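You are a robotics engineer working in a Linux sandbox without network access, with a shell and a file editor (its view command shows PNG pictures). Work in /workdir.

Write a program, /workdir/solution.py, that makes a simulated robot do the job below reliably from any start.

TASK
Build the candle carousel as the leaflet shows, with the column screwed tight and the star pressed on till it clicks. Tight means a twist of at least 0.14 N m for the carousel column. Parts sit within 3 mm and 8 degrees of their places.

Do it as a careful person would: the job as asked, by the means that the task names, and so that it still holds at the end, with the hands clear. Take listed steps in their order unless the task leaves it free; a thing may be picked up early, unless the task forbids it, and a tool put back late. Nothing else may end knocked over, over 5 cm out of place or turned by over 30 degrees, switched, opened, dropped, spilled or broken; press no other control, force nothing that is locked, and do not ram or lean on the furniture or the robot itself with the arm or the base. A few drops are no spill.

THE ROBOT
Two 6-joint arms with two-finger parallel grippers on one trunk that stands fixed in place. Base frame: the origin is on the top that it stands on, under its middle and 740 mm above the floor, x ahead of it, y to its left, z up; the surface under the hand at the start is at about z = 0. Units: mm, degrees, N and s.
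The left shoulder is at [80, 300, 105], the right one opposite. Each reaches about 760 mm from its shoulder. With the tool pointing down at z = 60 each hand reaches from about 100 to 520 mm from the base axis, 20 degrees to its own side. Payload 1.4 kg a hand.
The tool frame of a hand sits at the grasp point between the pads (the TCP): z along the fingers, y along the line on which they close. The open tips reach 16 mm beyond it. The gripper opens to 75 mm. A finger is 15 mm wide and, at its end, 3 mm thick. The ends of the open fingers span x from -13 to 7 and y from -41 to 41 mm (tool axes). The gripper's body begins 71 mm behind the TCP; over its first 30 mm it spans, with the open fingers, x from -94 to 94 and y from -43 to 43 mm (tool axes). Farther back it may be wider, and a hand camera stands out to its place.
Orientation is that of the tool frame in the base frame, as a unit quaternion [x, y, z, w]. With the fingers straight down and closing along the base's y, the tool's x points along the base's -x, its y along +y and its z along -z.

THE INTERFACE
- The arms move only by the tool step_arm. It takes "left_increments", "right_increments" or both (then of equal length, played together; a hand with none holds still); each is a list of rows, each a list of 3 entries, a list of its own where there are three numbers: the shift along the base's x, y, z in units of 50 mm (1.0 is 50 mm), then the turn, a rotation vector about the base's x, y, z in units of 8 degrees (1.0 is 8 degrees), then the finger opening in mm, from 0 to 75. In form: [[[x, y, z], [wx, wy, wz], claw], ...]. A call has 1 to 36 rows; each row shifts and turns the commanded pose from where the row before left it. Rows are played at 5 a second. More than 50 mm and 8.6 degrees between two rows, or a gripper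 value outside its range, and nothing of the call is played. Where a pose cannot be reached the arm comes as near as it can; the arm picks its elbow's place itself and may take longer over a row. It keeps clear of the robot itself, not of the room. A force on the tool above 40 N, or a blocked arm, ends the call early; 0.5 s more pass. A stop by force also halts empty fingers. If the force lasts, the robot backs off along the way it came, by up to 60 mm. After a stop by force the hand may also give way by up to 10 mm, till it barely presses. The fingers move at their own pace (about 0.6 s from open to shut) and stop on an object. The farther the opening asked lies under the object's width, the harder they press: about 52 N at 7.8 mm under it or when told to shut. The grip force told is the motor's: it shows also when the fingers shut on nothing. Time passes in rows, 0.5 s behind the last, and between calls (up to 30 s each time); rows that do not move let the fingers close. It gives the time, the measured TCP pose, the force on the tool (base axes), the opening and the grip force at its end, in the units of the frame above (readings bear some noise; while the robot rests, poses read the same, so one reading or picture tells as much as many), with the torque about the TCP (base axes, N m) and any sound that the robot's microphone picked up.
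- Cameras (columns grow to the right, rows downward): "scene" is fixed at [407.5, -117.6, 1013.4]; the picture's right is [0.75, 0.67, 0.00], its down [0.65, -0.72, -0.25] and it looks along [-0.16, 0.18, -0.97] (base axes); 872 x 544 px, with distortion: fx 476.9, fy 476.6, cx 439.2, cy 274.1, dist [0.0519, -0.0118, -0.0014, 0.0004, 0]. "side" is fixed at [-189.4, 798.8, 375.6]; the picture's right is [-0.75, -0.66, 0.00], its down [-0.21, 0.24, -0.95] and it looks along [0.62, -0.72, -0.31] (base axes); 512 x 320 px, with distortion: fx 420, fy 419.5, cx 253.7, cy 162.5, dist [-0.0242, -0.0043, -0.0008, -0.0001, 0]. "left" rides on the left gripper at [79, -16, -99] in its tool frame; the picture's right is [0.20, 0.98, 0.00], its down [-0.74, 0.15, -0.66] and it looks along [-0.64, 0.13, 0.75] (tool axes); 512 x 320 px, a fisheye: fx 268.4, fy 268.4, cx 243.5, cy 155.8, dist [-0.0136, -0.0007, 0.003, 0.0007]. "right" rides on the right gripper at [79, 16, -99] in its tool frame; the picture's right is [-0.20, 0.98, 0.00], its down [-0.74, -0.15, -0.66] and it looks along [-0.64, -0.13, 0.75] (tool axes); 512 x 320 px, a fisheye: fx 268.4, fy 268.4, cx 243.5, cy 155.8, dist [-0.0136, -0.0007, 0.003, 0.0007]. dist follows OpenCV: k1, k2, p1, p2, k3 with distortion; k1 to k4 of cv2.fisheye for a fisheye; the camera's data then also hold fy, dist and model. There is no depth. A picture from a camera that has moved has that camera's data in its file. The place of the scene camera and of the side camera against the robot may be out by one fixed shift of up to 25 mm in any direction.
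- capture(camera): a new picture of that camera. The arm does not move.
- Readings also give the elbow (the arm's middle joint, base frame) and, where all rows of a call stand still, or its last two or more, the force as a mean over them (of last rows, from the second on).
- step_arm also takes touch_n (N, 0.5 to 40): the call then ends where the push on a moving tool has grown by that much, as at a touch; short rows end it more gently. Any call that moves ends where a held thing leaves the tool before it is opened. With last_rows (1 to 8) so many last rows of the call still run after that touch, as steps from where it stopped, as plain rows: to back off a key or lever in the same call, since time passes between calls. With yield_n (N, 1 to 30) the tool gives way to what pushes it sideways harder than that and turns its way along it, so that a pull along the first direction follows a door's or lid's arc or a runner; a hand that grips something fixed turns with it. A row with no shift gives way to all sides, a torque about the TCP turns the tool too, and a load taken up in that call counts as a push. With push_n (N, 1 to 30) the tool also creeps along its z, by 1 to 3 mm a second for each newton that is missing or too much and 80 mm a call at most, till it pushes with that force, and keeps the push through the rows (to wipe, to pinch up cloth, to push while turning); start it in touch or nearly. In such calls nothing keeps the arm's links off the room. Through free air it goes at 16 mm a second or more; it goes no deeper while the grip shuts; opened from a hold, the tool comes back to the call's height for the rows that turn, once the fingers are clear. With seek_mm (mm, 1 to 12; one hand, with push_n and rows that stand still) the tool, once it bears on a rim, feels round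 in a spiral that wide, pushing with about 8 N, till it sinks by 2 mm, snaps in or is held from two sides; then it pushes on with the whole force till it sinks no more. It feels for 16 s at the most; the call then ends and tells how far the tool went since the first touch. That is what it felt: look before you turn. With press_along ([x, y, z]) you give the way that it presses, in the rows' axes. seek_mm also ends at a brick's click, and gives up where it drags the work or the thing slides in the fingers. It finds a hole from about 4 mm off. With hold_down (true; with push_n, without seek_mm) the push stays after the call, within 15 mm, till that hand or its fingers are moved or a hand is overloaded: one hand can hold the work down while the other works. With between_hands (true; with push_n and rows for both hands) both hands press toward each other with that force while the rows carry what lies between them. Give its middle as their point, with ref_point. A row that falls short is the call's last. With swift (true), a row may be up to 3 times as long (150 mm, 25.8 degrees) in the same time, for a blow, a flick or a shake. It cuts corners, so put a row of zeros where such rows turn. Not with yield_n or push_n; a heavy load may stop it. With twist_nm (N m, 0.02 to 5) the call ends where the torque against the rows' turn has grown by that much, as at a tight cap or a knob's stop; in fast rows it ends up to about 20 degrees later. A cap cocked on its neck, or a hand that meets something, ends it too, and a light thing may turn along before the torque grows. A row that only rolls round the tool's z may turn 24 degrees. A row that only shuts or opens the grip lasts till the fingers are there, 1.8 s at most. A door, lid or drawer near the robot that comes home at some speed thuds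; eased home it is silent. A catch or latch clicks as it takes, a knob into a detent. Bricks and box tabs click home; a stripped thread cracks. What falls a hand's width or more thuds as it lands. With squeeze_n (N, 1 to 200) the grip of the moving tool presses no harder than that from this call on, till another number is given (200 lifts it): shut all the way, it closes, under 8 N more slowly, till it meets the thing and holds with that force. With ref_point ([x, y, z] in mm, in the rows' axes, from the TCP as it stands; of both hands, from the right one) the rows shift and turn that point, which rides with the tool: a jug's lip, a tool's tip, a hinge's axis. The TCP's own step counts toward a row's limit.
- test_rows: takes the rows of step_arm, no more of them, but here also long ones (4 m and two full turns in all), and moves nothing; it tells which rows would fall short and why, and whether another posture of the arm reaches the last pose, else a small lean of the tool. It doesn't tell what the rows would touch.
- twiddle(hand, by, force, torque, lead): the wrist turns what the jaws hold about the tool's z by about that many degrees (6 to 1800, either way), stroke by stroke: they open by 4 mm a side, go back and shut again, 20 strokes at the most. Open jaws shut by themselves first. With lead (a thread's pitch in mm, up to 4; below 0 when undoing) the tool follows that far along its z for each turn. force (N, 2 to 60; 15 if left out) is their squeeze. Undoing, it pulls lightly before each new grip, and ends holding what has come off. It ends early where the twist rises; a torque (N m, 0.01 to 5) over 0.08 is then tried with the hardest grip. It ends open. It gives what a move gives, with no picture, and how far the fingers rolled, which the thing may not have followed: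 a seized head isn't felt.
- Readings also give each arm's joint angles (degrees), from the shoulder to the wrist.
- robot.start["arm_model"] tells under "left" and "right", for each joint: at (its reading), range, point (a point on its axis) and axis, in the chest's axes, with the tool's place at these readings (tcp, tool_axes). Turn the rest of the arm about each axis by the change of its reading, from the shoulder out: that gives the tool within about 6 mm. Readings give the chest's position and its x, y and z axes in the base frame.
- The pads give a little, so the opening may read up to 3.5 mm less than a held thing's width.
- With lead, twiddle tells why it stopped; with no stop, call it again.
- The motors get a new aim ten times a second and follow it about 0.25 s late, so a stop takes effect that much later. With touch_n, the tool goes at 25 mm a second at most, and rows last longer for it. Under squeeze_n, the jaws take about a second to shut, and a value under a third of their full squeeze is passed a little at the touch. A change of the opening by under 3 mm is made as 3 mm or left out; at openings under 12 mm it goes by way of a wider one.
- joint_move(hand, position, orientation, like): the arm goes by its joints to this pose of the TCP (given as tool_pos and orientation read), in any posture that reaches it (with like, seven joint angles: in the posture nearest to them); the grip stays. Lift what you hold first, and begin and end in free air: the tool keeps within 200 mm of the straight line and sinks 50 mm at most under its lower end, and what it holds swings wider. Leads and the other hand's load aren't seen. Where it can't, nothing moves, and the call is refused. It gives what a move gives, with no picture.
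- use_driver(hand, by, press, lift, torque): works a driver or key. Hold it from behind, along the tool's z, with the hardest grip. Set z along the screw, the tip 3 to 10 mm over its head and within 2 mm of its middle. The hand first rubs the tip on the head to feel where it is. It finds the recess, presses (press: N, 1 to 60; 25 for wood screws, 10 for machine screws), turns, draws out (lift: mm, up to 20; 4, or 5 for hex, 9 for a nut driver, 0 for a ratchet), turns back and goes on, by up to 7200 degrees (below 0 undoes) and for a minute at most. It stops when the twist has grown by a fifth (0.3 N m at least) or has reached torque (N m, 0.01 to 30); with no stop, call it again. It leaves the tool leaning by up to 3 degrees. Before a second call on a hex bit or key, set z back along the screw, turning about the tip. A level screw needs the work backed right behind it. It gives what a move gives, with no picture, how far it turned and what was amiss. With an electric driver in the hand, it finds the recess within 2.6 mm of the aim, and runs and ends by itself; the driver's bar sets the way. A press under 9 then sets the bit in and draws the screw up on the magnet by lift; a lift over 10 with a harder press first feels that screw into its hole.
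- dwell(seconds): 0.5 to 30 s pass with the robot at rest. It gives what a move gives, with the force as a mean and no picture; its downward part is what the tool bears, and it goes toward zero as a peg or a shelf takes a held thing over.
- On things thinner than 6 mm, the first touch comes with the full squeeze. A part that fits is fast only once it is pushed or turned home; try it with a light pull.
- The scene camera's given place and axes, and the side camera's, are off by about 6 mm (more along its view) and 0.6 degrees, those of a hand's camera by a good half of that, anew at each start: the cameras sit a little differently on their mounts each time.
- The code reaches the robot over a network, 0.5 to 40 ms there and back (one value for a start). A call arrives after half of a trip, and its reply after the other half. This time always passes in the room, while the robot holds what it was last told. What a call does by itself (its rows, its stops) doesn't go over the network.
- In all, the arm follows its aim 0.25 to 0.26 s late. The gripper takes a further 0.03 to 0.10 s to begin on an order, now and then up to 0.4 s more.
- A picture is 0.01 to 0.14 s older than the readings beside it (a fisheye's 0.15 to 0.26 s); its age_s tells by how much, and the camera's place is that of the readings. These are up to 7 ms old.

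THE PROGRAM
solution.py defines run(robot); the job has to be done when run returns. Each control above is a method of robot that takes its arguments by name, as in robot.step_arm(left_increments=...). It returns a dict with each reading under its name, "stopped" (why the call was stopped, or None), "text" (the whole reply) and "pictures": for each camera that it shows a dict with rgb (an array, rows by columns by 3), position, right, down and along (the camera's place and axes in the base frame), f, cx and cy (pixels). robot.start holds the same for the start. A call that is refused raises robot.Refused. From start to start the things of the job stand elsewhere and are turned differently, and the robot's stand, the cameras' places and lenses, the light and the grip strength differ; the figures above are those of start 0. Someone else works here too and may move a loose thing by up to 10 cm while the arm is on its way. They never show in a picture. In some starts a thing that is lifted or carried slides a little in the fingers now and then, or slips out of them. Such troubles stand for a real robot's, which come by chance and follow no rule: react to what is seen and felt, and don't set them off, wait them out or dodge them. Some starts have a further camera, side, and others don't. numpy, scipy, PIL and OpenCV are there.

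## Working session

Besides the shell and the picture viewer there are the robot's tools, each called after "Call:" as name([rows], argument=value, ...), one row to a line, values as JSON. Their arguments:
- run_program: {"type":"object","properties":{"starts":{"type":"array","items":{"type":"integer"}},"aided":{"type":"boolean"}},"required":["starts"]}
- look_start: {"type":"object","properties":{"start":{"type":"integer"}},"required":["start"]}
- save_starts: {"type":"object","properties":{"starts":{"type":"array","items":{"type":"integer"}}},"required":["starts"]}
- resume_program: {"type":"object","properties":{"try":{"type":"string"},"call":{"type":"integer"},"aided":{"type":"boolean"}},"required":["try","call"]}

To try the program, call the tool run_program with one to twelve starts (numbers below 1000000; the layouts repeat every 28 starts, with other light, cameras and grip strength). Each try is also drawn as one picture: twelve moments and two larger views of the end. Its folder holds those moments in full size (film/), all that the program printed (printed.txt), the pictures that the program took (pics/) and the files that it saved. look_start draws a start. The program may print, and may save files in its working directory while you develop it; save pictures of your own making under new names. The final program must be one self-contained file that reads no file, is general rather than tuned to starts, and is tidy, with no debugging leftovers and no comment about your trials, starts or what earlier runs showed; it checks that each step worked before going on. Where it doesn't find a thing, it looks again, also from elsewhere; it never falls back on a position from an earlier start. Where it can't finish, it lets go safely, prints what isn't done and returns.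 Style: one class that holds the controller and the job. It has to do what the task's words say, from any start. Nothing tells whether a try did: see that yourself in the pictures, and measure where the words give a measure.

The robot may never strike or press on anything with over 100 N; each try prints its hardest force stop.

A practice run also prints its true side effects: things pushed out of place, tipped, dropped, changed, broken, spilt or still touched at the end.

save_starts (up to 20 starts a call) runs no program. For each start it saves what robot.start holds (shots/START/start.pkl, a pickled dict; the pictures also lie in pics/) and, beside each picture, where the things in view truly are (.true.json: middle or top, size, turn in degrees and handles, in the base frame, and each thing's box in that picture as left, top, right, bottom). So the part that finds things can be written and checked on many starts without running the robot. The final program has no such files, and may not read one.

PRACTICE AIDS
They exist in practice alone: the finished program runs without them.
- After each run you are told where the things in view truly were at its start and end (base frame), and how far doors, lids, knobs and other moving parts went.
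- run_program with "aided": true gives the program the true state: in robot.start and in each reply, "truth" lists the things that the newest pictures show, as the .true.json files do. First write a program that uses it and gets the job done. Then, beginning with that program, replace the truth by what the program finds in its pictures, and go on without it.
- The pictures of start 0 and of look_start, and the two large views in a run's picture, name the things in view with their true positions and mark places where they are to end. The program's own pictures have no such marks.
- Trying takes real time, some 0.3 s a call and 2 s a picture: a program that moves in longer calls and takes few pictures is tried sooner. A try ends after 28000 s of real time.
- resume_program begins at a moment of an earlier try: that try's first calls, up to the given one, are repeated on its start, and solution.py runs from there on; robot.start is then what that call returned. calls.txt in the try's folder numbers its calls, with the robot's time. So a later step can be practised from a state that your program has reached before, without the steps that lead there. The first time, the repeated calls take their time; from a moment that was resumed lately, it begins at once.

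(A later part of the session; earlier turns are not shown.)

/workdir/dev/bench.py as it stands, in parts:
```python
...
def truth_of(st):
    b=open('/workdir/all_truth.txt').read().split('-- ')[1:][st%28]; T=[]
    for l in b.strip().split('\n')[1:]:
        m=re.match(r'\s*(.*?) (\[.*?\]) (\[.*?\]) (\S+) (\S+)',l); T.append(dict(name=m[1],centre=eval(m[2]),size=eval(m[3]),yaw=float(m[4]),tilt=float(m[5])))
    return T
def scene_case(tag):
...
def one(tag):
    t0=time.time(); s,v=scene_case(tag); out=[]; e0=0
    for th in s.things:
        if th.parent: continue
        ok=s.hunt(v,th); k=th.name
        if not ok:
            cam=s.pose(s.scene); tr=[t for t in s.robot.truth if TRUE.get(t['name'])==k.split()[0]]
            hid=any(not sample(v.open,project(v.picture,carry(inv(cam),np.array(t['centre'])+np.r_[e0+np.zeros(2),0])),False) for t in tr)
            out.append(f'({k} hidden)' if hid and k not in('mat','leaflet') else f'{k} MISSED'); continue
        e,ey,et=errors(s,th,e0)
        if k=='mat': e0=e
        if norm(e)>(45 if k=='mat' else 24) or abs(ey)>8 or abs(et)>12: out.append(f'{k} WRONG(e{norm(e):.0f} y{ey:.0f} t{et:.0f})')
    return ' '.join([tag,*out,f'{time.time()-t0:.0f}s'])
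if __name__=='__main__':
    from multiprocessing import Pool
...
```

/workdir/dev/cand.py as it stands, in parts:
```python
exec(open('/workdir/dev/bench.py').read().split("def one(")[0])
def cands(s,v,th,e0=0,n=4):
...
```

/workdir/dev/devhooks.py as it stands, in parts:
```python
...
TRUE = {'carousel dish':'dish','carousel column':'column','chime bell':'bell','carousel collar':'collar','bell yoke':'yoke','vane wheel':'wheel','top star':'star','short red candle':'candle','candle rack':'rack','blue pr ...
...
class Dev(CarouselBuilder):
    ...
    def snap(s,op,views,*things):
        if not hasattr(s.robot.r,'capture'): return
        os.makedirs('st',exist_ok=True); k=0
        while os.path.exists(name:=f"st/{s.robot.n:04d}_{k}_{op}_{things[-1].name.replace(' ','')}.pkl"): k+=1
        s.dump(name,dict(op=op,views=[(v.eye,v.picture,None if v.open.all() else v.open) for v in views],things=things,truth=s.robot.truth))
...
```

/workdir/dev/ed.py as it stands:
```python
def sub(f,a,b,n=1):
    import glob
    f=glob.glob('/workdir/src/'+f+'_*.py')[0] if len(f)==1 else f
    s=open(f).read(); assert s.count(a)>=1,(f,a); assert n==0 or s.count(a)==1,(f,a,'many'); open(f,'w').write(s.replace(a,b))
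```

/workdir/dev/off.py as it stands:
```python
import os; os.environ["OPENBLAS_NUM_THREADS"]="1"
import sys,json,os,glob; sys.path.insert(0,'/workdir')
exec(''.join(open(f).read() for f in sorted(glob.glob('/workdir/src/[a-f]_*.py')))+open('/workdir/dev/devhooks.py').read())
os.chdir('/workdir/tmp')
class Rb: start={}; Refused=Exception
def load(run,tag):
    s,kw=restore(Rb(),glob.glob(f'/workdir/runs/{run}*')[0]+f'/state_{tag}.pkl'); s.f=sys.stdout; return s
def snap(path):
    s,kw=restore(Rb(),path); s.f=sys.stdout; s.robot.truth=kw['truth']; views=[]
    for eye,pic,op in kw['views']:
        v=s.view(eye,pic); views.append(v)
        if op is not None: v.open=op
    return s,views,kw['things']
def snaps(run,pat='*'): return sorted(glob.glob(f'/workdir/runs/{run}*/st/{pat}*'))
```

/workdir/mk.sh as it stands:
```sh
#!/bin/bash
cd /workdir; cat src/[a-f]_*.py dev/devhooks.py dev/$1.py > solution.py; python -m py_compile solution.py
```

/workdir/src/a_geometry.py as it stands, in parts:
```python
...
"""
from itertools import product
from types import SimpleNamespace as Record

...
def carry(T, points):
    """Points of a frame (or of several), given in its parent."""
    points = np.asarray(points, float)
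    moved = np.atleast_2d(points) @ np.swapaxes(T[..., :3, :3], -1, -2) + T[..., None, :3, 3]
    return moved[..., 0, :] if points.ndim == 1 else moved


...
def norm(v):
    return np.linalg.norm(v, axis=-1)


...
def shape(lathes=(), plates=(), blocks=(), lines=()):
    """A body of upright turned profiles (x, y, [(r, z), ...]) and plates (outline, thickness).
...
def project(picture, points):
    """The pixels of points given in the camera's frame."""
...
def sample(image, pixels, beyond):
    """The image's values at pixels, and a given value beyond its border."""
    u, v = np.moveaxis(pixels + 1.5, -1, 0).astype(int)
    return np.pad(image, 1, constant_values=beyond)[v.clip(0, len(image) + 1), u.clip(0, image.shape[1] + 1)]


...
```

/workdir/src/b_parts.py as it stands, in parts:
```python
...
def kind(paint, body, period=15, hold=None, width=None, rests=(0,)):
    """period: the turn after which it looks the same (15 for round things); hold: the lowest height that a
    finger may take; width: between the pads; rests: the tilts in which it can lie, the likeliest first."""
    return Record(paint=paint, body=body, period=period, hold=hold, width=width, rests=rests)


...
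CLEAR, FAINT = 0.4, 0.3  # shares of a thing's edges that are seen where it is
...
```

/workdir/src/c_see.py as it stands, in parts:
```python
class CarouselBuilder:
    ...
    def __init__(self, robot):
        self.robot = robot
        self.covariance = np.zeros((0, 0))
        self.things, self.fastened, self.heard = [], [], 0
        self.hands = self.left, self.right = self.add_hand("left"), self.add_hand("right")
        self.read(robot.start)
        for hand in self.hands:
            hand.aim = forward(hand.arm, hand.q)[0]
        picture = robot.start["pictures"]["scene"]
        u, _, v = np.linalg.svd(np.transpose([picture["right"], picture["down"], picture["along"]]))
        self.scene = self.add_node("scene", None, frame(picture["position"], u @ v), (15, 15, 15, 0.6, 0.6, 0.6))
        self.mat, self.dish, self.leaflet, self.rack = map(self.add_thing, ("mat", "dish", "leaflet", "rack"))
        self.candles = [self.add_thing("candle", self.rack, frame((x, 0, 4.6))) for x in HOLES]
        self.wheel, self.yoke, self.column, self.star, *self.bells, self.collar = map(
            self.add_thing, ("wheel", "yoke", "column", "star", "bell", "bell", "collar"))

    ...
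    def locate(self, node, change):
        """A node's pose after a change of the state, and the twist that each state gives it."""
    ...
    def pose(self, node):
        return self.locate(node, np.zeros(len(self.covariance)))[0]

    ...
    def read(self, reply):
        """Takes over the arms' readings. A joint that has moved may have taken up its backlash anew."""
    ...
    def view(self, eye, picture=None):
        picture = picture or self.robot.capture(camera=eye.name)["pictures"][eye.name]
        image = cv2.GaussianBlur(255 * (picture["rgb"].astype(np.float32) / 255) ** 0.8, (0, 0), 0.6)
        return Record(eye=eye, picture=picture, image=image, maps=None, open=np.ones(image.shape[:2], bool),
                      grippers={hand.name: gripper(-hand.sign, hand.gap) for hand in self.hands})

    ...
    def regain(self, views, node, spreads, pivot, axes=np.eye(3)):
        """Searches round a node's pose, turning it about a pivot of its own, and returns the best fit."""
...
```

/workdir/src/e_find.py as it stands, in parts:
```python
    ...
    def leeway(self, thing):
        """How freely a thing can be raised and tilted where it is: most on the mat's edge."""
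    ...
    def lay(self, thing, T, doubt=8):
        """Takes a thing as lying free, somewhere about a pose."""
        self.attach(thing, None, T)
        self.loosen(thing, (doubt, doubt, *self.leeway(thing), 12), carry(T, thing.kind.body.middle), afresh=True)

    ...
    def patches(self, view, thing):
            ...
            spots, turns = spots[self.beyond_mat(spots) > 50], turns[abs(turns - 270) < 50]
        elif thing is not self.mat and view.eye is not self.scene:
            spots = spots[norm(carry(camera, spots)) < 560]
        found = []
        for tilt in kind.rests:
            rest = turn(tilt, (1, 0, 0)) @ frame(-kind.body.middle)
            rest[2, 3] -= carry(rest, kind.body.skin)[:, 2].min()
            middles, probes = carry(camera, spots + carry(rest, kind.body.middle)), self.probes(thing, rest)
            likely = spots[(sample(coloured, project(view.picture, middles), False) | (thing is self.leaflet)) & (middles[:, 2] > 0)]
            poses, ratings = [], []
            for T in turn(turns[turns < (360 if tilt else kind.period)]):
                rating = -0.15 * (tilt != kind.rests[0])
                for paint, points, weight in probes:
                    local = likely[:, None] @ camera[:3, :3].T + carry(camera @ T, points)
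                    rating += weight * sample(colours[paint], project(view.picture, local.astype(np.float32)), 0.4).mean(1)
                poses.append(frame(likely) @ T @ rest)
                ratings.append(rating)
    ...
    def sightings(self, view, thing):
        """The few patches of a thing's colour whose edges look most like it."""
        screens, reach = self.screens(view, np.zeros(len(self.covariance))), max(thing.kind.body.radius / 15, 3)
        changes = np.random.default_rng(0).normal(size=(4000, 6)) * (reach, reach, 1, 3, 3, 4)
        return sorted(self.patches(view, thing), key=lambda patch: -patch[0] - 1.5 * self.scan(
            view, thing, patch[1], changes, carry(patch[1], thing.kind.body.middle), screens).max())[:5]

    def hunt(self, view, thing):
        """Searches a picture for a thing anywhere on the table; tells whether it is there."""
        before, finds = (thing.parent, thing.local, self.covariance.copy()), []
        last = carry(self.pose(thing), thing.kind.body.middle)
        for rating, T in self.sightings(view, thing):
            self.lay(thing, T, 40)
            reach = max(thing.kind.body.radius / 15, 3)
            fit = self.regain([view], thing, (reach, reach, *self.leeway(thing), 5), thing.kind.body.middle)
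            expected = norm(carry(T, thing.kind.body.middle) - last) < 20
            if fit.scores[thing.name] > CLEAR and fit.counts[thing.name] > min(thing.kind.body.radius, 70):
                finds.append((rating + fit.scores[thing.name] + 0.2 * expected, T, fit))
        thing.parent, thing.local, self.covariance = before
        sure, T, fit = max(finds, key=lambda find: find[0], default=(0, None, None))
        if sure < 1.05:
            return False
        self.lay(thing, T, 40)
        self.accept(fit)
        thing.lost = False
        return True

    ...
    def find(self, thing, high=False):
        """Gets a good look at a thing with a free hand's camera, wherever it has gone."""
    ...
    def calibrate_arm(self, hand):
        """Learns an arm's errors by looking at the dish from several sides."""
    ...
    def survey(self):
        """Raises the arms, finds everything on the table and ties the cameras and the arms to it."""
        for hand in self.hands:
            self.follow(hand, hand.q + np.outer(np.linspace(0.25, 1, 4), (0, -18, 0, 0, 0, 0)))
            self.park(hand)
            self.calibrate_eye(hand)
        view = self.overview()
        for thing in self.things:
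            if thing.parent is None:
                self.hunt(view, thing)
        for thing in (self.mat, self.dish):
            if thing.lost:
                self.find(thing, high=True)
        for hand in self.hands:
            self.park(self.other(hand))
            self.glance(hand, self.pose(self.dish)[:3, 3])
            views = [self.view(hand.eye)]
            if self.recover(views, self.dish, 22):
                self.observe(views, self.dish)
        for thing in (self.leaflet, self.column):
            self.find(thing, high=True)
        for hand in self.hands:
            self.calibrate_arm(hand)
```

```bash
cd /workdir && python - <<'E'
exec(open('dev/ed.py').read())
sub('e','''        sure, T, fit = max(finds, key=lambda find: find[0], default=(0, None, None))
        if sure < 1.05:
            return False
''','''        sure, T, fit = max(finds, key=lambda find: find[0], default=(0, None, None))
        self.sure = sure
        if sure < 1.05:
            return False
''')
sub('dev/bench.py',"        ok=s.hunt(v,th); k=th.name\n","        ok=s.hunt(v,th); k=th.name; out.append(f'{k[:3]}{s.sure:.2f}')\n")
E
time python dev/bench.py 2>&1 | tail -40
```

```text
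020_start31 mat1.50 dis1.70 lea1.55 rac1.49 whe1.68 yok1.48 col1.32 sta1.70 bel1.73 bel0.00 (bell 2 hidden) col1.80 28s
020_start37 mat1.43 dis1.63 lea1.35 leaflet WRONG(e27 y1 t0) rac1.33 whe1.80 yok1.32 col1.22 sta1.71 bel1.63 bel1.62 col1.76 28s
020_start39 mat1.38 dis1.51 lea1.62 leaflet WRONG(e31 y-0 t0) rac1.40 whe1.78 yok1.13 yoke WRONG(e6 y-0 t-90) col1.57 sta1.78 bel1.63 bel1.53 col1.39 31s
021_start28 mat1.37 mat WRONG(e107 y1 t0) dis1.75 dish WRONG(e112 y1 t0) lea1.54 leaflet WRONG(e111 y1 t0) rac1.42 rack WRONG(e112 y1 t0) whe1.69 wheel WRONG(e110 y2 t0) yok1.65 yoke WRONG(e112 y1 t0) col1.31 column WRONG(e428 y0 t0) sta1.28 star WRONG(e648 y-111 t-0) bel1.76 bell WRONG(e115 y0 t0) bel1.66 bell 2 WRONG(e119 y0 t1) col1.72 collar WRONG(e112 y0 t0) 29s
021_start36 mat1.52 dis1.75 lea1.41 rac1.48 whe1.70 yok1.63 col1.21 sta1.73 bel1.66 bel1.07 bell 2 WRONG(e128 y0 t98) col1.79 24s
021_start41 mat1.58 dis1.72 lea1.57 leaflet WRONG(e35 y1 t0) rac1.40 whe1.75 yok1.54 col1.56 sta1.78 bel1.70 bel1.64 col1.77 23s
021_start47 mat1.46 dis1.73 lea1.71 leaflet WRONG(e29 y1 t0) rac1.22 whe1.72 yok1.52 col1.38 sta1.69 bel1.68 bel1.39 col1.74 24s
021_start49 mat1.40 dis1.78 lea1.40 rac1.40 whe1.72 yok1.30 col1.49 sta1.76 bel1.62 bel1.34 bell 2 WRONG(e10 y0 t94) col1.94 24s
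021_start53 mat1.45 dis1.64 lea1.50 leaflet WRONG(e28 y-1 t0) rac1.32 whe1.77 yok1.50 col1.49 sta1.73 bel1.66 bel1.62 col1.78 22s
021_start59 mat1.45 dis1.70 lea1.54 rac1.45 whe1.69 yok1.44 col1.26 sta1.70 bel1.74 bel1.02 bell 2 MISSED col1.80 21s
025_start28 mat1.48 dis1.75 lea1.55 leaflet WRONG(e29 y1 t0) rac1.41 whe1.69 yok1.44 col1.28 column WRONG(e539 y0 t0) sta1.16 star WRONG(e509 y45 t-100) bel1.73 bel1.71 col1.76 21s
025_start29 mat1.48 dis1.69 lea1.49 rac1.54 whe1.67 yok1.68 col1.23 sta1.64 bel1.63 bel1.24 bell 2 WRONG(e93 y0 t100) col1.78 21s
025_start30 mat1.44 dis1.50 lea1.61 leaflet WRONG(e34 y-0 t0) rac1.37 whe1.76 yok1.58 col1.51 sta1.56 bel1.70 bel1.54 col1.73 22s
025_start32 mat1.54 dis1.69 lea1.47 leaflet WRONG(e30 y-0 t0) rac1.38 whe1.77 yok1.65 col1.48 sta1.84 bel1.65 bel1.62 col1.42 20s
025_start35 mat1.48 dis1.80 lea1.57 rac1.37 whe1.77 yok1.73 col1.47 sta1.77 bel1.52 bell WRONG(e2 y0 t14) bel1.43 col1.81 23s
025_start39 mat1.39 dis1.51 lea1.62 leaflet WRONG(e30 y-0 t0) rac1.37 whe1.76 yok1.24 yoke WRONG(e4 y-0 t-90) col1.52 sta1.78 bel1.63 bel1.60 col1.46 22s
025_start46 mat1.52 dis1.65 lea1.54 rac1.27 whe1.74 yok1.66 col1.25 sta1.76 bel1.65 bel1.16 bell 2 WRONG(e4 y0 t98) col1.76 21s
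025_start49 mat1.46 dis1.70 lea1.40 rac1.36 whe1.74 yok1.34 col1.47 sta1.76 bel1.71 bel1.61 col1.94 19s
real	3m33.614s
user	6m52.547s
sys	0m8.162s
```

```bash
cd /workdir && python - <<'E'
exec(open('dev/ed.py').read())
sub('c','''        self.wheel, self.yoke, self.column, self.star, *self.bells, self.collar = map(
            self.add_thing, ("wheel", "yoke", "column", "star", "bell", "bell", "collar"))''','''        self.wheel, self.star, self.collar, *self.bells, self.yoke, self.column = map(
            self.add_thing, ("wheel", "star", "collar", "bell", "bell", "yoke", "column"))''')
E
cat > dev/hbench.py <<'E'
exec(open('/workdir/dev/bench.py').read().split("if __name__")[0])
def hone(path):
    t0=time.time(); s,(v,),(th,)=snap(path); s.f=open('/dev/null','w'); v.n=0
    if v.eye.name=='scene': return None
    st=int(path.split('start')[1].split('/')[0]); T=s.robot.truth or truth_of(st); s.robot.truth=T
    k=th.name.split()[0]; out=[]
    dish=[t for t in T if TRUE.get(t['name'])=='dish']
    last=carry(s.pose(th),th.kind.body.middle); before=(th.parent,th.local,s.covariance.copy())
    for rating,P in s.sightings(v,th):
        s.lay(th,P,40); reach=max(th.kind.body.radius/15,3)
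        fit=s.regain([v],th,(reach,reach,*s.leeway(th),5),th.kind.body.middle)
        Q=s.locate(th,fit.change)[0]; c=carry(Q,th.kind.body.middle); tilt=np.degrees(np.arccos(Q[2,2]))
        tr=[t for t in T if TRUE.get(t['name'])==k]
        ok=any(norm(c[:2]-t['centre'][:2])<(60 if k=='leaflet' else 30) and abs(tilt-t['tilt'])<30 for t in tr)
        out.append(f"{'*' if ok else ''}{rating:.2f}+{fit.scores[th.name]:.2f}/{int(fit.counts[th.name])}{'L' if abs(np.degrees(np.arccos(P[2,2]))-th.kind.rests[0])>5 else ''}{'e' if norm(c-last)<20 else ''}")
    return f"{path.split('/')[3][4:]} {os.path.basename(path)[:-4].replace('hunt_','')} "+' '.join(out)
if __name__=='__main__':
    from multiprocessing import Pool
    cv2.setNumThreads(1)
    with Pool(2) as p:
        for r in p.imap(hone,[c for c in snaps('0','*hunt_*') if all(a in c for a in sys.argv[1:])]):
            if r: print(r,flush=True)
E
time python dev/hbench.py 025_ 2>&1 | tail -120
```

```text
start29 0042_0_mat 0.46+0.76/198 0.49+0.75/217 *0.46+0.88/237 0.46+0.75/197 *0.53+0.89/241
start29 0044_0_mat 0.36+0.86/149 0.38+0.71/100 *0.36+0.86/144 0.33+0.72/99 0.29+0.73/97
start29 0046_0_mat 0.47+0.77/197 0.46+0.69/198 *0.47+0.90/238 0.47+0.67/209 0.46+0.76/210
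start29 0049_0_mat *0.45+0.78/309 0.43+0.50/292 *0.42+0.78/303 *0.39+0.78/303 0.44+0.50/280
start29 0052_0_mat *0.54+0.88/303 0.53+0.68/251 0.49+0.67/251 0.48+0.66/250 *0.53+0.89/303
start29 0055_0_mat *0.42+0.67/221 0.36+0.60/243 *0.43+0.67/221 *0.40+0.67/222 *0.42+0.78/221
start29 0058_0_mat 0.38+0.73/71 0.34+0.74/71 0.34+0.71/115 0.33+0.70/109 0.37+0.71/109
start29 0061_0_mat 0.35+0.71/246 0.37+0.71/247 0.31+0.71/247 *0.36+0.91/141 0.30+0.71/248
start29 0064_0_mat 0.27+0.42/146 0.22+0.42/148 0.23+0.42/146 0.23+0.42/146
start29 0067_0_mat 
start29 0070_0_mat 0.32+0.58/198 0.26+0.44/116 0.31+0.58/198 0.29+0.59/200 0.28+0.58/199
start29 0073_0_mat 0.26+0.33/159 0.24+0.42/144 0.25+0.30/170 0.28+0.37/264 0.22+0.37/299
start30 0019_0_mat *0.52+0.58/249 0.49+0.41/257 0.46+0.62/258 0.52+0.55/236 0.44+0.58/259
start30 0022_0_mat 0.55+0.44/321 0.49+0.39/201 0.47+0.57/254 0.50+0.50/260 0.52+0.37/291
start30 0025_0_mat *0.53+0.57/253 0.60+0.57/247 0.53+0.54/232 0.54+0.54/233 0.50+0.54/231
start30 0027_0_mat 0.54+0.53/212 0.55+0.44/228 0.57+0.45/198 0.49+0.42/203 0.50+0.45/221
start30 0029_0_mat 0.53+0.42/256 *0.55+0.55/249 0.46+0.42/257 0.55+0.53/239 0.48+0.62/258
start30 0031_0_mat 0.57+0.44/234 0.67+0.47/251 0.54+0.37/144 0.51+0.50/220 0.51+0.49/229
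start30 0033_0_mat 0.31+0.50/200 *0.32+0.70/103 0.35+0.22/178 0.33+0.20/200 *0.36+0.69/106
start30 0035_0_mat 0.56+0.50/231 0.67+0.48/260 0.51+0.47/225 0.62+0.47/164 0.50+0.49/222
start30 0038_0_mat *0.59+0.84/301 0.57+0.52/228 0.58+0.53/247 0.53+0.53/243 0.45+0.50/231
start30 0041_0_mat 0.64+0.58/182 0.62+0.49/246 *0.58+0.73/245 0.56+0.56/190 0.56+0.58/183
start30 0044_0_mat *0.52+0.80/292 0.45+0.55/196 0.49+0.53/276 *0.48+0.79/284 0.42+0.50/195
start30 0047_0_mat *0.37+0.67/114 *0.34+0.67/116 0.35+0.57/207 0.38+0.55/205 0.36+0.24/130
start30 0050_0_mat *0.38+0.81/192 0.37+0.60/113 0.45+0.47/316 0.45+0.51/317 0.37+0.60/112
start30 0053_0_mat 
start30 0056_0_mat 0.30+0.50/229 0.28+0.47/102 0.25+0.47/99 0.24+0.50/228 0.29+0.40/146
start30 0059_0_mat 0.23+0.42/205 0.24+0.42/209 0.22+0.37/166 0.22+0.35/165 0.24+0.12/100
start30 0062_0_mat 0.39+0.44/266 0.38+0.40/229 0.36+0.45/267 *0.36+0.71/168 0.38+0.44/266
/workdir/dev/hbench.py:15: RuntimeWarning: invalid value encountered in arccos
  out.append(f"{'*' if ok else ''}{rating:.2f}+{fit.scores[th.name]:.2f}/{int(fit.counts[th.name])}{'L' if abs(np.degrees(np.arccos(P[2,2]))-th.kind.rests[0])>5 else ''}{'e' if norm(c-last)<20 else ''}")
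start32 0029_0_leaflet *0.38+0.93/79 *0.41+0.93/79 *0.39+0.93/79 0.37+0.24/41 0.42+0.20/47
start32 0030_0_leaflet *0.39+0.93/79 0.39+0.51/73 *0.41+0.93/79 *0.40+0.93/79 0.43+0.22/48
start32 0031_0_leaflet *0.38+0.93/79 *0.37+0.93/79 *0.41+0.93/79 *0.40+0.93/79 *0.38+0.45/76
start32 0034_0_leaflet 0.47+0.46/22 0.40+0.53/26 0.45+0.51/24 0.38+0.13/38 0.44+0.43/21
start32 0036_0_leaflet *0.57+0.91/83 *0.55+0.91/83 *0.55+0.91/83 *0.56+0.91/83 *0.54+0.91/83
start32 0038_0_leaflet 0.42+0.67/81 0.42+0.66/80 0.51+0.40/131 0.52+0.33/146 0.52+0.35/144
start32 0040_0_leaflet *0.43+0.77/85 *0.45+0.77/85 *0.44+0.77/85 *0.45+0.77/85 *0.47+0.24/74
start32 0042_0_leaflet 0.41+0.61/86 0.40+0.61/80 0.40+0.60/80 0.41+0.62/82 0.40+0.63/80
start32 0045_0_leaflet *0.47+0.66/175 *0.40+0.67/175 *0.46+0.66/175 *0.37+0.65/176 *0.43+0.66/175
start32 0048_0_leaflet *0.42+0.90/109 *0.36+0.90/109 *0.42+0.90/109 0.41+0.60/70 0.40+0.63/68
start32 0051_0_leaflet *0.47+0.87/95 *0.41+0.87/95 *0.44+0.87/95 *0.42+0.87/95 0.41+0.19/41
start32 0054_0_leaflet *0.49+0.77/103 0.50+0.45/95 0.48+0.45/103 *0.58+0.77/103 *0.55+0.77/103
start32 0057_0_leaflet *0.57+0.69/177 *0.51+0.69/177 *0.52+0.75/178 *0.43+0.76/178 *0.49+0.75/178
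start32 0060_0_leaflet 0.26+0.18/242 0.24+0.18/256 0.27+0.29/149 0.26+0.16/241 0.28+0.23/173
/workdir/dev/hbench.py:15: RuntimeWarning: invalid value encountered in arccos
  out.append(f"{'*' if ok else ''}{rating:.2f}+{fit.scores[th.name]:.2f}/{int(fit.counts[th.name])}{'L' if abs(np.degrees(np.arccos(P[2,2]))-th.kind.rests[0])>5 else ''}{'e' if norm(c-last)<20 else ''}")
start32 0063_0_leaflet 0.30+0.93/56 0.29+0.93/56 0.29+0.93/56 0.29+0.93/56 0.28+0.36/76
start32 0066_0_leaflet 0.51+0.13/75 0.48+0.13/74 0.41+0.09/97 0.43+0.11/85 0.39+0.40/283
start32 0069_0_leaflet 0.37+0.64/87 0.35+0.64/87 0.37+0.64/87 0.37+0.60/84 0.39+0.23/118
start35 0032_0_mat 0.51+0.68/276 0.49+0.68/271 0.44+0.50/255 0.47+0.50/257 0.55+0.55/285
start35 0034_0_mat 0.53+0.75/247 0.59+0.76/267 0.53+0.71/237 0.67+0.52/269 0.51+0.70/234
start35 0036_0_mat 0.52+0.62/269 0.61+0.54/296 0.49+0.46/253 *0.47+0.50/307 0.45+0.62/270
start35 0039_0_mat 0.55+0.37/221 0.54+0.37/224 0.55+0.37/237 0.53+0.46/192 0.52+0.38/232
start35 0042_0_mat 0.59+0.53/271 0.56+0.52/269 0.56+0.53/253 0.53+0.52/267 0.46+0.53/247
start35 0044_0_mat 0.64+0.80/223 0.49+0.71/206 0.48+0.69/206 0.51+0.69/214 0.54+0.45/200
start35 0046_0_mat 0.41+0.85/172 0.38+0.61/132 *0.43+0.79/177 0.39+0.62/305 0.37+0.64/147
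start35 0048_0_mat 0.64+0.69/217 0.52+0.67/206 0.50+0.67/210 0.62+0.60/229 0.51+0.68/206
start35 0051_0_mat 0.51+0.38/304 0.53+0.38/309 0.58+0.45/261 0.48+0.38/305 0.58+0.35/292
start35 0054_0_mat 0.52+0.45/217 0.57+0.59/301 0.56+0.59/300 0.49+0.45/300 0.54+0.54/296
start35 0057_0_mat 0.42+0.50/85 0.56+0.51/173 0.53+0.49/162 0.51+0.51/164 0.50+0.46/298
start35 0060_0_mat 0.43+0.68/167 0.40+0.63/119 0.39+0.65/159 0.42+0.58/222 0.40+0.65/153
start35 0063_0_mat 0.38+0.46/223 0.38+0.81/123 0.36+0.46/223 0.37+0.46/224 0.39+0.82/123
start35 0066_0_mat 0.26+0.51/192 0.26+0.51/192 0.21+0.32/252 0.23+0.35/172 0.21+0.31/248
start35 0069_0_mat 
start35 0072_0_mat 0.32+0.55/257 0.31+0.46/214 0.29+0.54/257 0.28+0.47/214 0.29+0.54/257
start35 0075_0_mat 0.24+0.17/267 0.23+0.41/200 0.28+0.33/259 0.21+0.11/208 0.26+0.32/263
start39 0020_0_mat 0.47+0.70/254 0.50+0.67/271 0.45+0.69/225 0.44+0.64/286 0.47+0.70/255
start39 0022_0_mat 0.41+0.70/185 0.44+0.70/198 0.43+0.44/171 0.36+0.69/172 0.41+0.37/195
start39 0024_0_mat 0.46+0.68/233 0.47+0.56/229 *0.48+0.81/218 0.44+0.68/229 0.48+0.70/256
start39 0027_0_mat 0.53+0.66/222 0.49+0.64/220 0.46+0.62/179 0.47+0.84/232 0.47+0.61/208
start39 0030_0_mat 0.45+0.70/257 0.45+0.56/228 0.48+0.71/254 0.45+0.69/226 0.45+0.70/259
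start39 0032_0_mat 0.52+0.74/218 0.41+0.74/226 0.43+0.69/220 0.43+0.74/221 0.42+0.73/217
start39 0034_0_mat *0.32+0.83/99 0.30+0.60/189 0.31+0.59/189 *0.34+0.82/101 0.30+0.45/178
start39 0036_0_mat 0.50+0.71/233 0.43+0.74/231 0.42+0.72/213 0.46+0.56/245 0.42+0.69/235
start39 0038_0_mat 0.44+0.64/236 0.43+0.59/225 0.47+0.64/251 0.43+0.64/259 *0.48+0.76/229
start39 0040_0_mat 0.56+0.42/216 0.49+0.54/91 0.52+0.52/117 *0.50+0.83/183 0.40+0.45/214
start39 0043_0_mat *0.43+0.87/278 *0.46+0.88/279 *0.51+0.86/278 0.37+0.36/88 0.44+0.54/188
start39 0046_0_mat 0.33+0.81/103 0.32+0.62/178 *0.32+0.83/100 0.33+0.61/178 *0.37+0.84/99
start39 0049_0_mat *0.35+0.87/196 *0.37+0.88/194 0.36+0.61/93 0.36+0.62/317 *0.40+0.87/198
start39 0052_0_mat 
start39 0055_0_mat 0.26+0.60/91 0.29+0.61/96 0.25+0.61/83 0.26+0.60/82 0.28+0.61/87
start39 0058_0_mat 0.23+0.43/217 0.23+0.22/121 0.21+0.30/115 0.20+0.18/113
start39 0061_0_mat 0.32+0.55/114 0.34+0.54/267 0.33+0.54/266 0.36+0.55/264 0.25+0.54/109
start46 0033_0_column *0.48+0.71/160e *0.48+0.71/161e 0.59+0.35/111L 0.46+0.55/31L 0.57+0.32/108L
start46 0034_0_column *0.49+0.71/160e *0.44+0.71/160e 0.57+0.37/111L 0.53+0.34/108L *0.35+0.71/160e
start46 0045_0_column *0.45+0.70/160e *0.38+0.69/160e 0.54+0.31/107L *0.36+0.70/160e 0.39+0.47/115L
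start46 0046_0_column *0.47+0.68/160e *0.41+0.69/160e 0.56+0.34/107L 0.46+0.38/109L *0.33+0.69/160e
start46 0072_0_yoke *0.75+0.88/254e *0.54+0.88/248e 0.63+0.38/253Le 0.59+0.34/202 0.45+0.29/89L
start46 0074_0_bell *0.78+0.76/108e *0.67+0.76/108e *0.57+0.77/108e 0.67+0.38/63Le 0.64+0.39/67Le
start46 0086_0_bell2 0.55+0.24/46L 0.73+0.20/48 0.67+0.24/82 0.66+0.28/82 0.60+0.22/45L
start46 0088_0_bell2 0.66+0.32/64 0.68+0.27/42 0.71+0.26/42 0.57+0.26/42 0.66+0.18/71
start46 0090_0_bell2 0.51+0.32/33L 0.68+0.24/128 0.56+0.28/46L 0.53+0.34/37L 0.54+0.28/39L
start46 0092_0_bell2 0.57+0.44/31L 0.62+0.39/82L 0.56+0.34/37L 0.57+0.44/78L 0.54+0.44/30L
start46 0094_0_bell2 *0.65+0.70/32 0.60+0.27/17L *0.53+0.70/32 0.50+0.29/16L 0.52+0.43/34L
start46 0096_0_bell2 0.53+0.08/17L 0.53+0.05/15L 0.53+0.11/22L 0.71+0.19/73 0.75+0.15/72
start46 0098_0_bell2 *0.93+0.77/138 0.72+0.54/68L *0.69+0.79/78 0.67+0.49/62L *0.60+0.79/78
start46 0100_0_bell2 0.57+0.11/13L 0.57+0.07/15L 0.58+0.07/15L 0.71+0.13/39 0.72+0.17/78
start46 0103_0_bell2 0.37+0.49/40 0.39+0.01/13 0.38+0.52/47 0.38+0.54/47 0.42+0.06/17
start46 0106_0_bell2 *0.73+0.80/101 *0.62+0.79/100 0.67+0.50/57L 0.52+0.49/57L 0.58+0.45/58L
start46 0109_0_collar *0.72+0.60/33e *0.59+0.68/33 0.70+0.39/43Le 0.65+0.44/63Le 0.54+0.29/56Le
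start46 0112_0_wheel *0.83+0.72/416e *0.71+0.73/416e *0.78+0.72/416e *0.62+0.72/416e *0.70+0.71/415e
start46 0115_0_star *0.79+0.61/80 *0.59+0.50/81 *0.69+0.34/91 *0.51+0.54/77 *0.51+0.38/73
start49 0019_0_mat 0.46+0.53/301 0.44+0.51/286 0.40+0.50/282 0.34+0.42/217 0.39+0.44/242
start49 0021_0_mat 0.49+0.64/267 0.46+0.65/270 0.47+0.48/282 0.51+0.49/280 0.42+0.51/217
start49 0023_0_mat 0.46+0.53/257 0.46+0.50/322 0.42+0.52/259 0.38+0.52/259 0.46+0.51/320
start49 0025_0_mat *0.49+0.92/214 0.47+0.76/213 0.47+0.77/215 0.49+0.90/212 0.45+0.49/232
start49 0027_0_mat *0.52+0.89/288 0.43+0.49/266 0.40+0.59/267 0.45+0.50/275 0.42+0.51/233
start49 0029_0_mat *0.50+0.93/241 0.47+0.68/239 0.44+0.75/188 0.45+0.72/267 0.37+0.68/170
start49 0031_0_mat 0.31+0.63/251 *0.30+0.84/137 0.30+0.64/253 0.24+0.27/174 0.26+0.30/191
start49 0033_0_mat 0.49+0.91/240 0.44+0.77/187 0.48+0.60/249 0.35+0.73/168 0.45+0.76/226
start49 0036_0_mat 0.55+0.46/283 0.57+0.47/280 0.44+0.47/223 0.47+0.45/248 0.48+0.45/271
start49 0039_0_mat 0.46+0.53/240 0.43+0.51/239 0.43+0.51/309 0.40+0.52/236 0.36+0.55/265
start49 0042_0_mat 0.57+0.55/242 0.46+0.46/316 *0.52+0.66/240 *0.53+0.58/231 0.48+0.55/242
start49 0045_0_mat 0.42+0.80/156 0.37+0.71/128 0.32+0.68/111 0.34+0.64/272 0.37+0.82/152
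start49 0048_0_mat 0.42+0.61/182 0.39+0.54/260 0.35+0.66/125 0.38+0.64/257 0.42+0.59/191
start49 0051_0_mat 
start49 0054_0_mat 0.20+0.52/137 0.21+0.54/136 0.26+0.38/125 0.24+0.42/134 0.20+0.34/233
start49 0057_0_mat 0.24+0.35/243 0.22+0.30/169 0.21+0.34/265 0.22+0.26/166 0.21+0.33/161
start49 0060_0_mat 0.29+0.37/218 0.31+0.55/199 0.26+0.49/194 0.26+0.55/197 0.28+0.38/195
real	1m44.890s
user	3m18.603s
sys	0m8.374s
```

```bash
cd /workdir && cat > tmp/t40.py <<'E'
exec(open('/workdir/dev/bench.py').read().split("if __name__")[0])
s,v=scene_case('021_start28'); s.f=sys.stdout
th=s.mat
for rating,P in s.sightings(v,th):
    s.lay(th,P,40); reach=max(th.kind.body.radius/15,3)
    fit=s.regain([v],th,(reach,reach,*s.leeway(th),5),th.kind.body.middle)
    print(round(rating,2),P[:3,3],round(fit.scores['mat'],2),fit.counts['mat'],s.locate(th,fit.change)[0][:3,3])
s.hunt(v,th)
im=cv2.imread('ov/0028s.jpg'); op=cv2.resize(v.open.astype(np.uint8),im.shape[1::-1])>0; im[~op]//=2
cv2.imwrite('a.png',cv2.resize(im,None,fx=.6,fy=.6,interpolation=cv2.INTER_AREA))
E
python tmp/t40.py
```

```text
0.71 [352.06 210.61  -0.5 ] 0.66 312.0 [349.94 206.07  -0.5 ]
0.66 [352.06 277.82  -0.5 ] 0.65 293.0 [349.31 275.44  -0.5 ]
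0.63 [352.06 328.23  -0.5 ] 0.65 293.0 [349.52 285.06  -0.5 ]
0.53 [335.25 244.21  -0.5 ] 0.66 312.0 [346.53 212.31  -0.5 ]
0.55 [352.06 378.65  -0.5 ] 0.66 292.0 [349.75 294.7   -0.5 ]
   0     4  hunt mat scene True [0.66 0.65 0.65 0.66 0.66] [350. 295.   7.] yaw 91 tilt 0 TRUE ([340.0, 100.0, 4.0], -90.0, 0.0)
```

View /workdir/tmp/a.png

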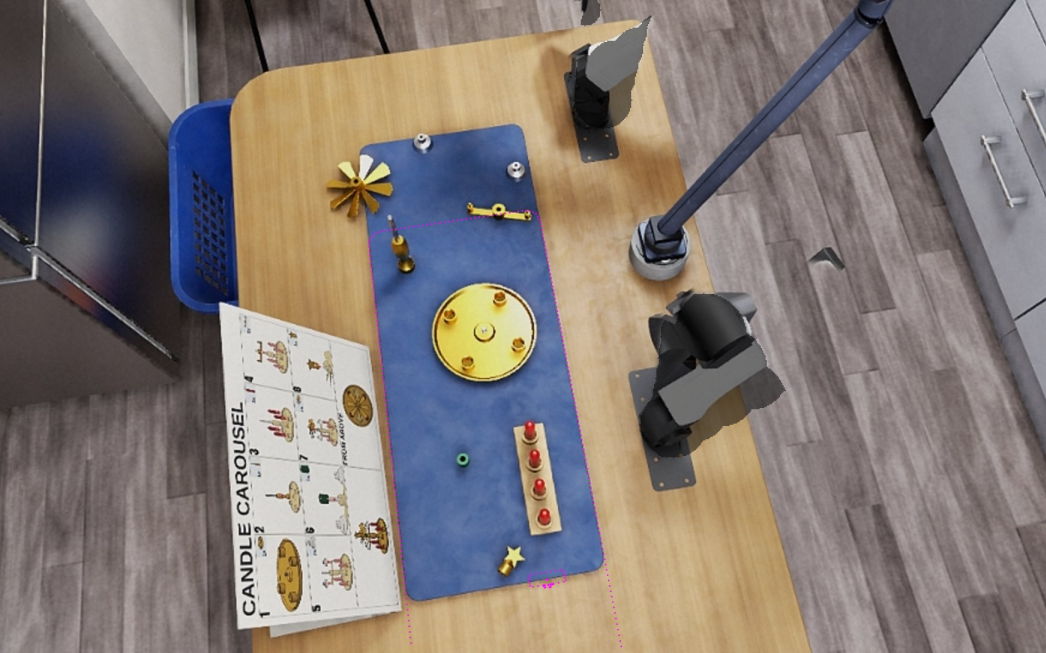

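```bash
cd /workdir && python - <<'E'
exec(open('dev/ed.py').read())
sub('e','''            likely = spots[(sample(coloured, project(view.picture, middles), False) | (thing is self.leaflet)) & (middles[:, 2] > 0)]''',
'''            likely = spots[(sample(coloured, project(view.picture, middles), False) | (kind.body.radius > 200)) & (middles[:, 2] > 0)]''')
sub('e','''            expected = norm(carry(T, thing.kind.body.middle) - last) < 20
            if fit.scores[thing.name] > CLEAR and fit.counts[thing.name] > min(thing.kind.body.radius, 70):
                finds.append((rating + fit.scores[thing.name] + 0.2 * expected, T, fit))
''','''            score = fit.scores[thing.name] + 0.12 * (norm(carry(T, thing.kind.body.middle) - last) < 25)
            if score > (CLEAR if view.eye is self.scene else 0.57) and fit.counts[thing.name] > min(thing.kind.body.radius, 70):
                finds.append((rating + 1.5 * score, T, fit))
''')
sub('e','''        if sure < 1.05:''','''        if sure < 1.4:''')
sub('e','''        for thing in (self.leaflet, self.column):
            self.find(thing, high=True)
        for hand in self.hands:
            self.calibrate_arm(hand)
''','''        if self.leaflet.lost:
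            with suppress(RuntimeError):
                self.find(self.leaflet, high=True)
        self.find(self.column, high=True)
        for hand in self.hands:
            self.calibrate_arm(hand)
        for thing in self.things:
            if thing.lost and thing is not self.leaflet:
                self.find(thing)
''')
sub('a','from itertools import product\n','from contextlib import suppress\nfrom itertools import product\n')
E
time python dev/bench.py 2>&1 | tail -40 | sed 's/leaflet WRONG(e[23][0-9] y-\?[01] t0)//'
```

```text
020_start31 mat2.04 dis2.08 lea2.00 rac1.93 whe2.12 sta2.02 col2.19 bel2.14 bel0.00 bell 2 MISSED yok1.92 col1.67 20s
020_start37 mat1.94 dis2.01 lea1.67 rac1.72 whe2.18 sta2.08 col2.14 bel2.04 bel2.04 yok1.67 col1.49 22s
020_start39 mat2.09 dis1.90 lea2.07  rac1.79 whe2.22 sta2.24 col1.83 bel2.04 bel1.89 yok1.42 col1.95 21s
021_start28 mat2.13 dis2.14 lea2.03  rac1.79 whe2.10 sta2.13 col2.09 bel2.20 bel2.04 yok2.09 col1.57 19s
021_start36 mat2.07 dis2.13 lea1.77 rac1.91 whe2.12 sta2.14 col2.23 bel2.05 bel1.26 (bell 2 hidden) yok2.02 col1.55 22s
021_start41 mat2.16 dis2.13 lea2.05  rac1.80 whe2.21 sta2.07 col2.24 bel2.05 bel2.01 yok1.85 col1.96 19s
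021_start47 mat2.05 dis2.10 lea2.18  rac1.56 whe2.17 sta2.02 col2.11 bel2.05 bel1.73 bell 2 WRONG(e6 y0 t92) yok1.83 col1.75 18s
021_start49 mat2.04 dis2.19 lea1.87 rac1.75 whe2.20 sta2.16 col2.40 bel2.00 bel1.67 bell 2 WRONG(e12 y0 t101) yok1.66 col1.87 20s
021_start53 mat2.00 dis2.03 lea2.05  rac1.71 whe2.16 sta2.05 col2.13 bel2.09 bel1.94 yok1.85 col1.84 24s
021_start59 mat1.99 dis2.07 lea1.98 rac1.83 whe2.13 sta2.06 col2.24 bel2.18 bel1.30 bell 2 MISSED yok1.70 yoke WRONG(e13 y0 t-14) col1.56 21s
025_start28 mat2.13 dis2.13 lea2.03  rac1.77 whe2.11 yok1.87 col1.56 column WRONG(e539 y0 t0) sta1.39 star MISSED bel2.22 bel2.04 col2.11 21s
025_start29 mat2.09 dis2.16 lea1.95 rac1.95 whe2.08 yok2.01 col1.56 sta1.97 bel2.02 bel1.52 bell 2 WRONG(e93 y0 t100) col2.20 21s
025_start30 mat2.09 dis1.92 lea2.07  rac1.78 whe2.19 yok1.91 col1.87 sta1.85 bel2.05 bel1.85 col2.17 23s
025_start32 mat2.13 dis1.98 lea1.95  rac1.76 whe2.22 yok2.06 col1.83 sta2.26 bel2.07 bel2.06 col1.82 20s
025_start35 mat2.10 dis2.19 lea2.02 rac1.75 whe2.22 yok2.09 col1.80 sta2.17 bel1.95 bel1.85 col2.21 23s
025_start39 mat2.09 dis1.88 lea2.03  rac1.75 whe2.21 yok1.38 yoke MISSED col1.89 sta2.19 bel2.02 bel2.00 col1.89 23s
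025_start46 mat2.08 dis2.02 lea1.98 rac1.68 whe2.18 yok2.03 col1.62 sta2.18 bel2.02 bel1.44 bell 2 WRONG(e4 y0 t102) col2.17 26s
025_start49 mat2.05 dis2.20 lea1.86 rac1.73 whe2.20 yok1.76 col1.82 sta2.11 bel2.11 bel1.64 bell 2 WRONG(e13 y0 t102) col2.38 22s
real	3m12.656s
user	6m14.018s
sys	0m7.419s
```

```bash
cd /workdir && sed -i '/self.sure = sure/d' src/e_find.py && sed -i "s/; out.append(f'{k\[:3\]}{s.sure:.2f}')//" dev/bench.py && ./mk.sh t_all
```

```text
(no output)
```

Call:
run_program(starts=[32,9], aided=true)

```text
start 32: the program ran to its end; ended at 1105 s after 626 calls; force stops 0; side effects: chime star is still touched; picture: runs/026_start32/film.png
truly, at the start (base frame, mm): carousel dish middle [330.0, 1.0, 21.0], turned -90.0 degrees; short red candle middle [262.0, 317.0, 51.0], turned -90.0 degrees; short red candle middle [262.0, 273.0, 51.0], turned -90.0 degrees; short red candle middle [261.0, 229.0, 51.0], turned -90.0 degrees; short red candle middle [261.0, 185.0, 51.0], turned -90.0 degrees; bell yoke middle [293.0, -137.0, 23.0], turned 171.0 degrees; chime bell middle [189.0, -14.0, 20.0], turned 27.0 degrees; chime bell middle [312.0, -394.0, 20.0], turned 174.0 degrees; carousel collar middle [370.0, 261.0, 19.0], turned -180.0 degrees; vane wheel middle [441.0, -266.0, 20.0], turned 29.0 degrees; carousel column middle [419.0, -145.0, 97.0], turned -90.0 degrees; top star middle [361.0, 338.0, 15.0], turned 41.0 degrees; candle rack middle [262.0, 251.0, 18.0], turned -90.0 degrees; carousel leaflet middle [588.0, 200.0, 133.0], turned -90.0 degrees; blue prep board middle [330.0, 1.0, 4.0], turned -90.0 degrees
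truly, at the end (base frame, mm): carousel dish middle [331.0, 0.0, 21.0], turned -91.0 degrees; short red candle middle [288.0, 45.0, 54.0], turned -168.0 degrees; short red candle middle [376.0, 43.0, 54.0], turned -47.0 degrees; short red candle middle [286.0, -43.0, 54.0], turned -122.0 degrees; short red candle middle [373.0, -45.0, 54.0], turned -107.0 degrees; bell yoke middle [331.0, 0.0, 137.0], turned 175.0 degrees; chime bell middle [282.0, 4.0, 141.0], turned 38.0 degrees; chime bell middle [382.0, -4.0, 141.0], turned -143.0 degrees; carousel collar middle [332.0, 0.0, 153.0], turned 165.0 degrees; vane wheel middle [331.0, 1.0, 176.0], turned 89.0 degrees; carousel column middle [331.0, 0.0, 111.0], turned -73.0 degrees; top star middle [361.0, 337.0, 15.0], turned 42.0 degrees; candle rack middle [261.0, 251.0, 18.0], turned -90.0 degrees; carousel leaflet middle [588.0, 200.0, 133.0], turned -90.0 degrees; blue prep board middle [330.0, 1.0, 4.0], turned -90.0 degrees
star: the left hand has missed the star
star: the left hand has missed the star
star: the left hand has missed the star
star: the left hand has missed the star
star: the left hand has missed the star
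star: the left hand has missed the star
star: the left hand has missed the star

start 9: the program ran to its end; ended at 1124 s after 727 calls; force stops 0; side effects: chime candle0 is still touched; picture: runs/026_start9/film.png
truly, at the start (base frame, mm): carousel dish middle [290.0, 150.0, 21.0], turned -90.0 degrees; short red candle middle [220.0, 466.0, 51.0], turned -90.0 degrees; short red candle middle [220.0, 422.0, 51.0], turned -90.0 degrees; short red candle middle [220.0, 378.0, 51.0], turned -90.0 degrees; short red candle middle [220.0, 334.0, 51.0], turned -90.0 degrees; bell yoke middle [134.0, -11.0, 22.0], turned -154.0 degrees; chime bell middle [157.0, -238.0, 20.0], turned 51.0 degrees; chime bell middle [265.0, 8.0, 20.0], turned -30.0 degrees; carousel collar middle [384.0, 308.0, 19.0], turned -91.0 degrees; vane wheel middle [362.0, -192.0, 20.0], turned -164.0 degrees; carousel column middle [380.0, 5.0, 97.0], turned -90.0 degrees; top star middle [326.0, 312.0, 15.0], turned 89.0 degrees; carousel leaflet middle [550.0, 377.0, 133.0], turned -89.0 degrees; blue prep board middle [290.0, 150.0, 4.0], turned -90.0 degrees; candle rack middle [220.0, 400.0, 18.0], turned -90.0 degrees
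truly, at the end (base frame, mm): carousel dish middle [291.0, 150.0, 21.0], turned -90.0 degrees; short red candle middle [244.0, 201.0, 83.0], turned 153.0 degrees; short red candle middle [248.0, 106.0, 54.0], turned 105.0 degrees; short red candle middle [335.0, 194.0, 54.0], turned -167.0 degrees; short red candle middle [335.0, 107.0, 54.0], turned -76.0 degrees; bell yoke middle [134.0, -11.0, 22.0], turned -153.0 degrees; chime bell middle [157.0, -238.0, 20.0], turned 51.0 degrees; chime bell middle [265.0, 8.0, 20.0], turned -30.0 degrees; carousel collar middle [384.0, 308.0, 19.0], turned -91.0 degrees; vane wheel middle [362.0, -192.0, 20.0], turned -164.0 degrees; carousel column middle [291.0, 150.0, 111.0], turned -80.0 degrees; top star middle [326.0, 312.0, 15.0], turned 89.0 degrees; blue prep board middle [290.0, 150.0, 4.0], turned -90.0 degrees; candle rack middle [220.0, 399.0, 18.0], turned -90.0 degrees; carousel leaflet middle [550.0, 377.0, 133.0], turned -89.0 degrees
candle 4: the candle 4 does not go in
candle 4: the candle 4 does not go in
candle 4: the candle 4 does not go in
candle 4: the candle 4 does not go in
candle 4: the candle 4 does not go in
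candle 4: the candle 4 does not go in
candle 4: the candle 4 does not go in
```

```bash
cd /workdir; grep -n -A60 'CHECKPOINT star_0' runs/026_start32/log.txt | sed 's/\.0\([] ,]\)/\1/g; s/  */ /g' | cut -c1-170 | head -70
```

```text
424: 547 117 CHECKPOINT star_0 call 547
425- 547 117 > mount star
426- 547 117 > find star
427- 550 117 look mat:0.87/110 rack:0.31/39 sur 4
428- 550 119 hunt star left True [0.57 0.25 0.29 0.58 0.3 ] [359. 338. 15.] yaw 41 tilt 98 TRUE ([361, 338, 15], 41, 100)
429- 550 119 plan star left tilt 82 stop None
430- 550 119 > pick left hand star
431- 552 120 recover star True [0.57 0.57 0.57] 155 moved [-0.6 0.2 -0.5] [-0.7 -0. -0.8]
432- 552 120 look star:0.58/155 sur 4
433- 554 120 look star:0.54/185 sur 2
434- 556 120 trim [-1.2 0.5 -4.3 -0. 0.1 0.1] -> [-0.2 -0.5 0. -0.2 -0.4 -0. ] 1
435- 557 120 look star:0.49/204 sur 2
436- 558 120 grip star gap 22.4 pad in part [-491.2 -34.2 50.1]
437- 558 120 !! RuntimeError('the left hand has missed the star')
438- 558 120 > back_off
439- 559 120 > mount star
440- 559 120 > find star
441- 561 120 look mat:0.86/108 sur 6
442- 561 122 hunt star left True [0.59 0.58 0.27 0.33 0.59] [359. 339. 15.] yaw 42 tilt 98 TRUE ([362, 338, 15], 42, 100)
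443- 561 122 plan star left tilt 82 stop None
444- 561 122 > pick left hand star
445- 563 122 recover star True [0.6 0.61 0.58] 155 moved [-0.1 0.3 0.2] [-0.6 -1.1 -0.7]
446- 563 123 look star:0.60/157 sur 2
447- 565 123 look star:0.55/184 sur 1
448- 567 123 trim [-0.3 -0.4 -2.8 0. 0. -0. ] -> [ 0.2 0.4 0.3 0.1 -0.4 0.2] 1
449- 568 123 look star:0.48/205 sur 1
450- 569 123 grip star gap 22.4 pad in part [-492.2 -33.7 46.8]
451- 569 123 !! RuntimeError('the left hand has missed the star')
452- 569 123 > back_off
453- 570 123 > mount star
454- 570 123 > find star
455- 572 123 look mat:0.73/108 sur 6
456- 572 124 hunt star left True [0.57 0.25 0.57 0.33 0.57] [359. 339. 15.] yaw 42 tilt 98 TRUE ([361, 338, 15], 41, 100)
457- 572 125 plan star left tilt 82 stop None
458- 572 125 > pick left hand star
459- 574 125 recover star True [0.57 0.58 0.57] 157 moved [-0.5 0.3 0.2] [-0.7 -1.1 -0.8]
460- 574 125 look star:0.58/157 sur 1
461- 576 125 look star:0.55/187 sur 1
462- 579 125 trim [-0.2 0.1 -2.2 0. 0. -0.1] -> [ 0.2 0.2 0.3 0. -0.3 0.1] 2
463- 580 125 look star:0.47/205 sur 1
464- 581 125 grip star gap 23.2 pad in part [-491.3 -31.2 51.5]
465- 581 125 !! RuntimeError('the left hand has missed the star')
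466- 581 125 > back_off
467- 582 125 > mount star
468- 582 125 > find star
469- 584 126 look mat:0.87/108 sur 6
470- 584 127 hunt star left True [0.53 0.23 0.24 0.52 0.24] [359. 338. 15.] yaw 40 tilt 98 TRUE ([361, 338, 15], 41, 100)
471- 584 127 plan star left tilt 82 stop None
472- 584 127 > pick left hand star
473- 586 127 recover star True [0.58 0.58 0.59] 155 moved [-0.5 0.1 -0.1] [-0.5 -0.4 -0.7]
474- 586 128 look star:0.59/155 sur 1
475- 588 128 look star:0.56/185 candle 3:0.25/7 sur 1
476- 590 128 trim [-0.8 0.8 -2.2 0.1 -0.1 0.1] -> [-0.1 0.1 -0.1 -0.3 -0.4 -0. ] 1
477- 591 128 look star:0.43/205 sur 1
478- 592 128 grip star gap 22.4 pad in part [-490.2 -35.1 59. ]
479- 592 128 !! RuntimeError('the left hand has missed the star')
480- 592 128 > back_off
481- 593 128 > mount star
482- 593 128 > find star
483- 595 128 look mat:0.87/110 sur 4
484- 595 130 hunt star left True [0.56 0.57 0.24 0.33 0.58] [359. 338. 15.] yaw 42 tilt 98 TRUE ([362, 338, 15], 41, 100)
```

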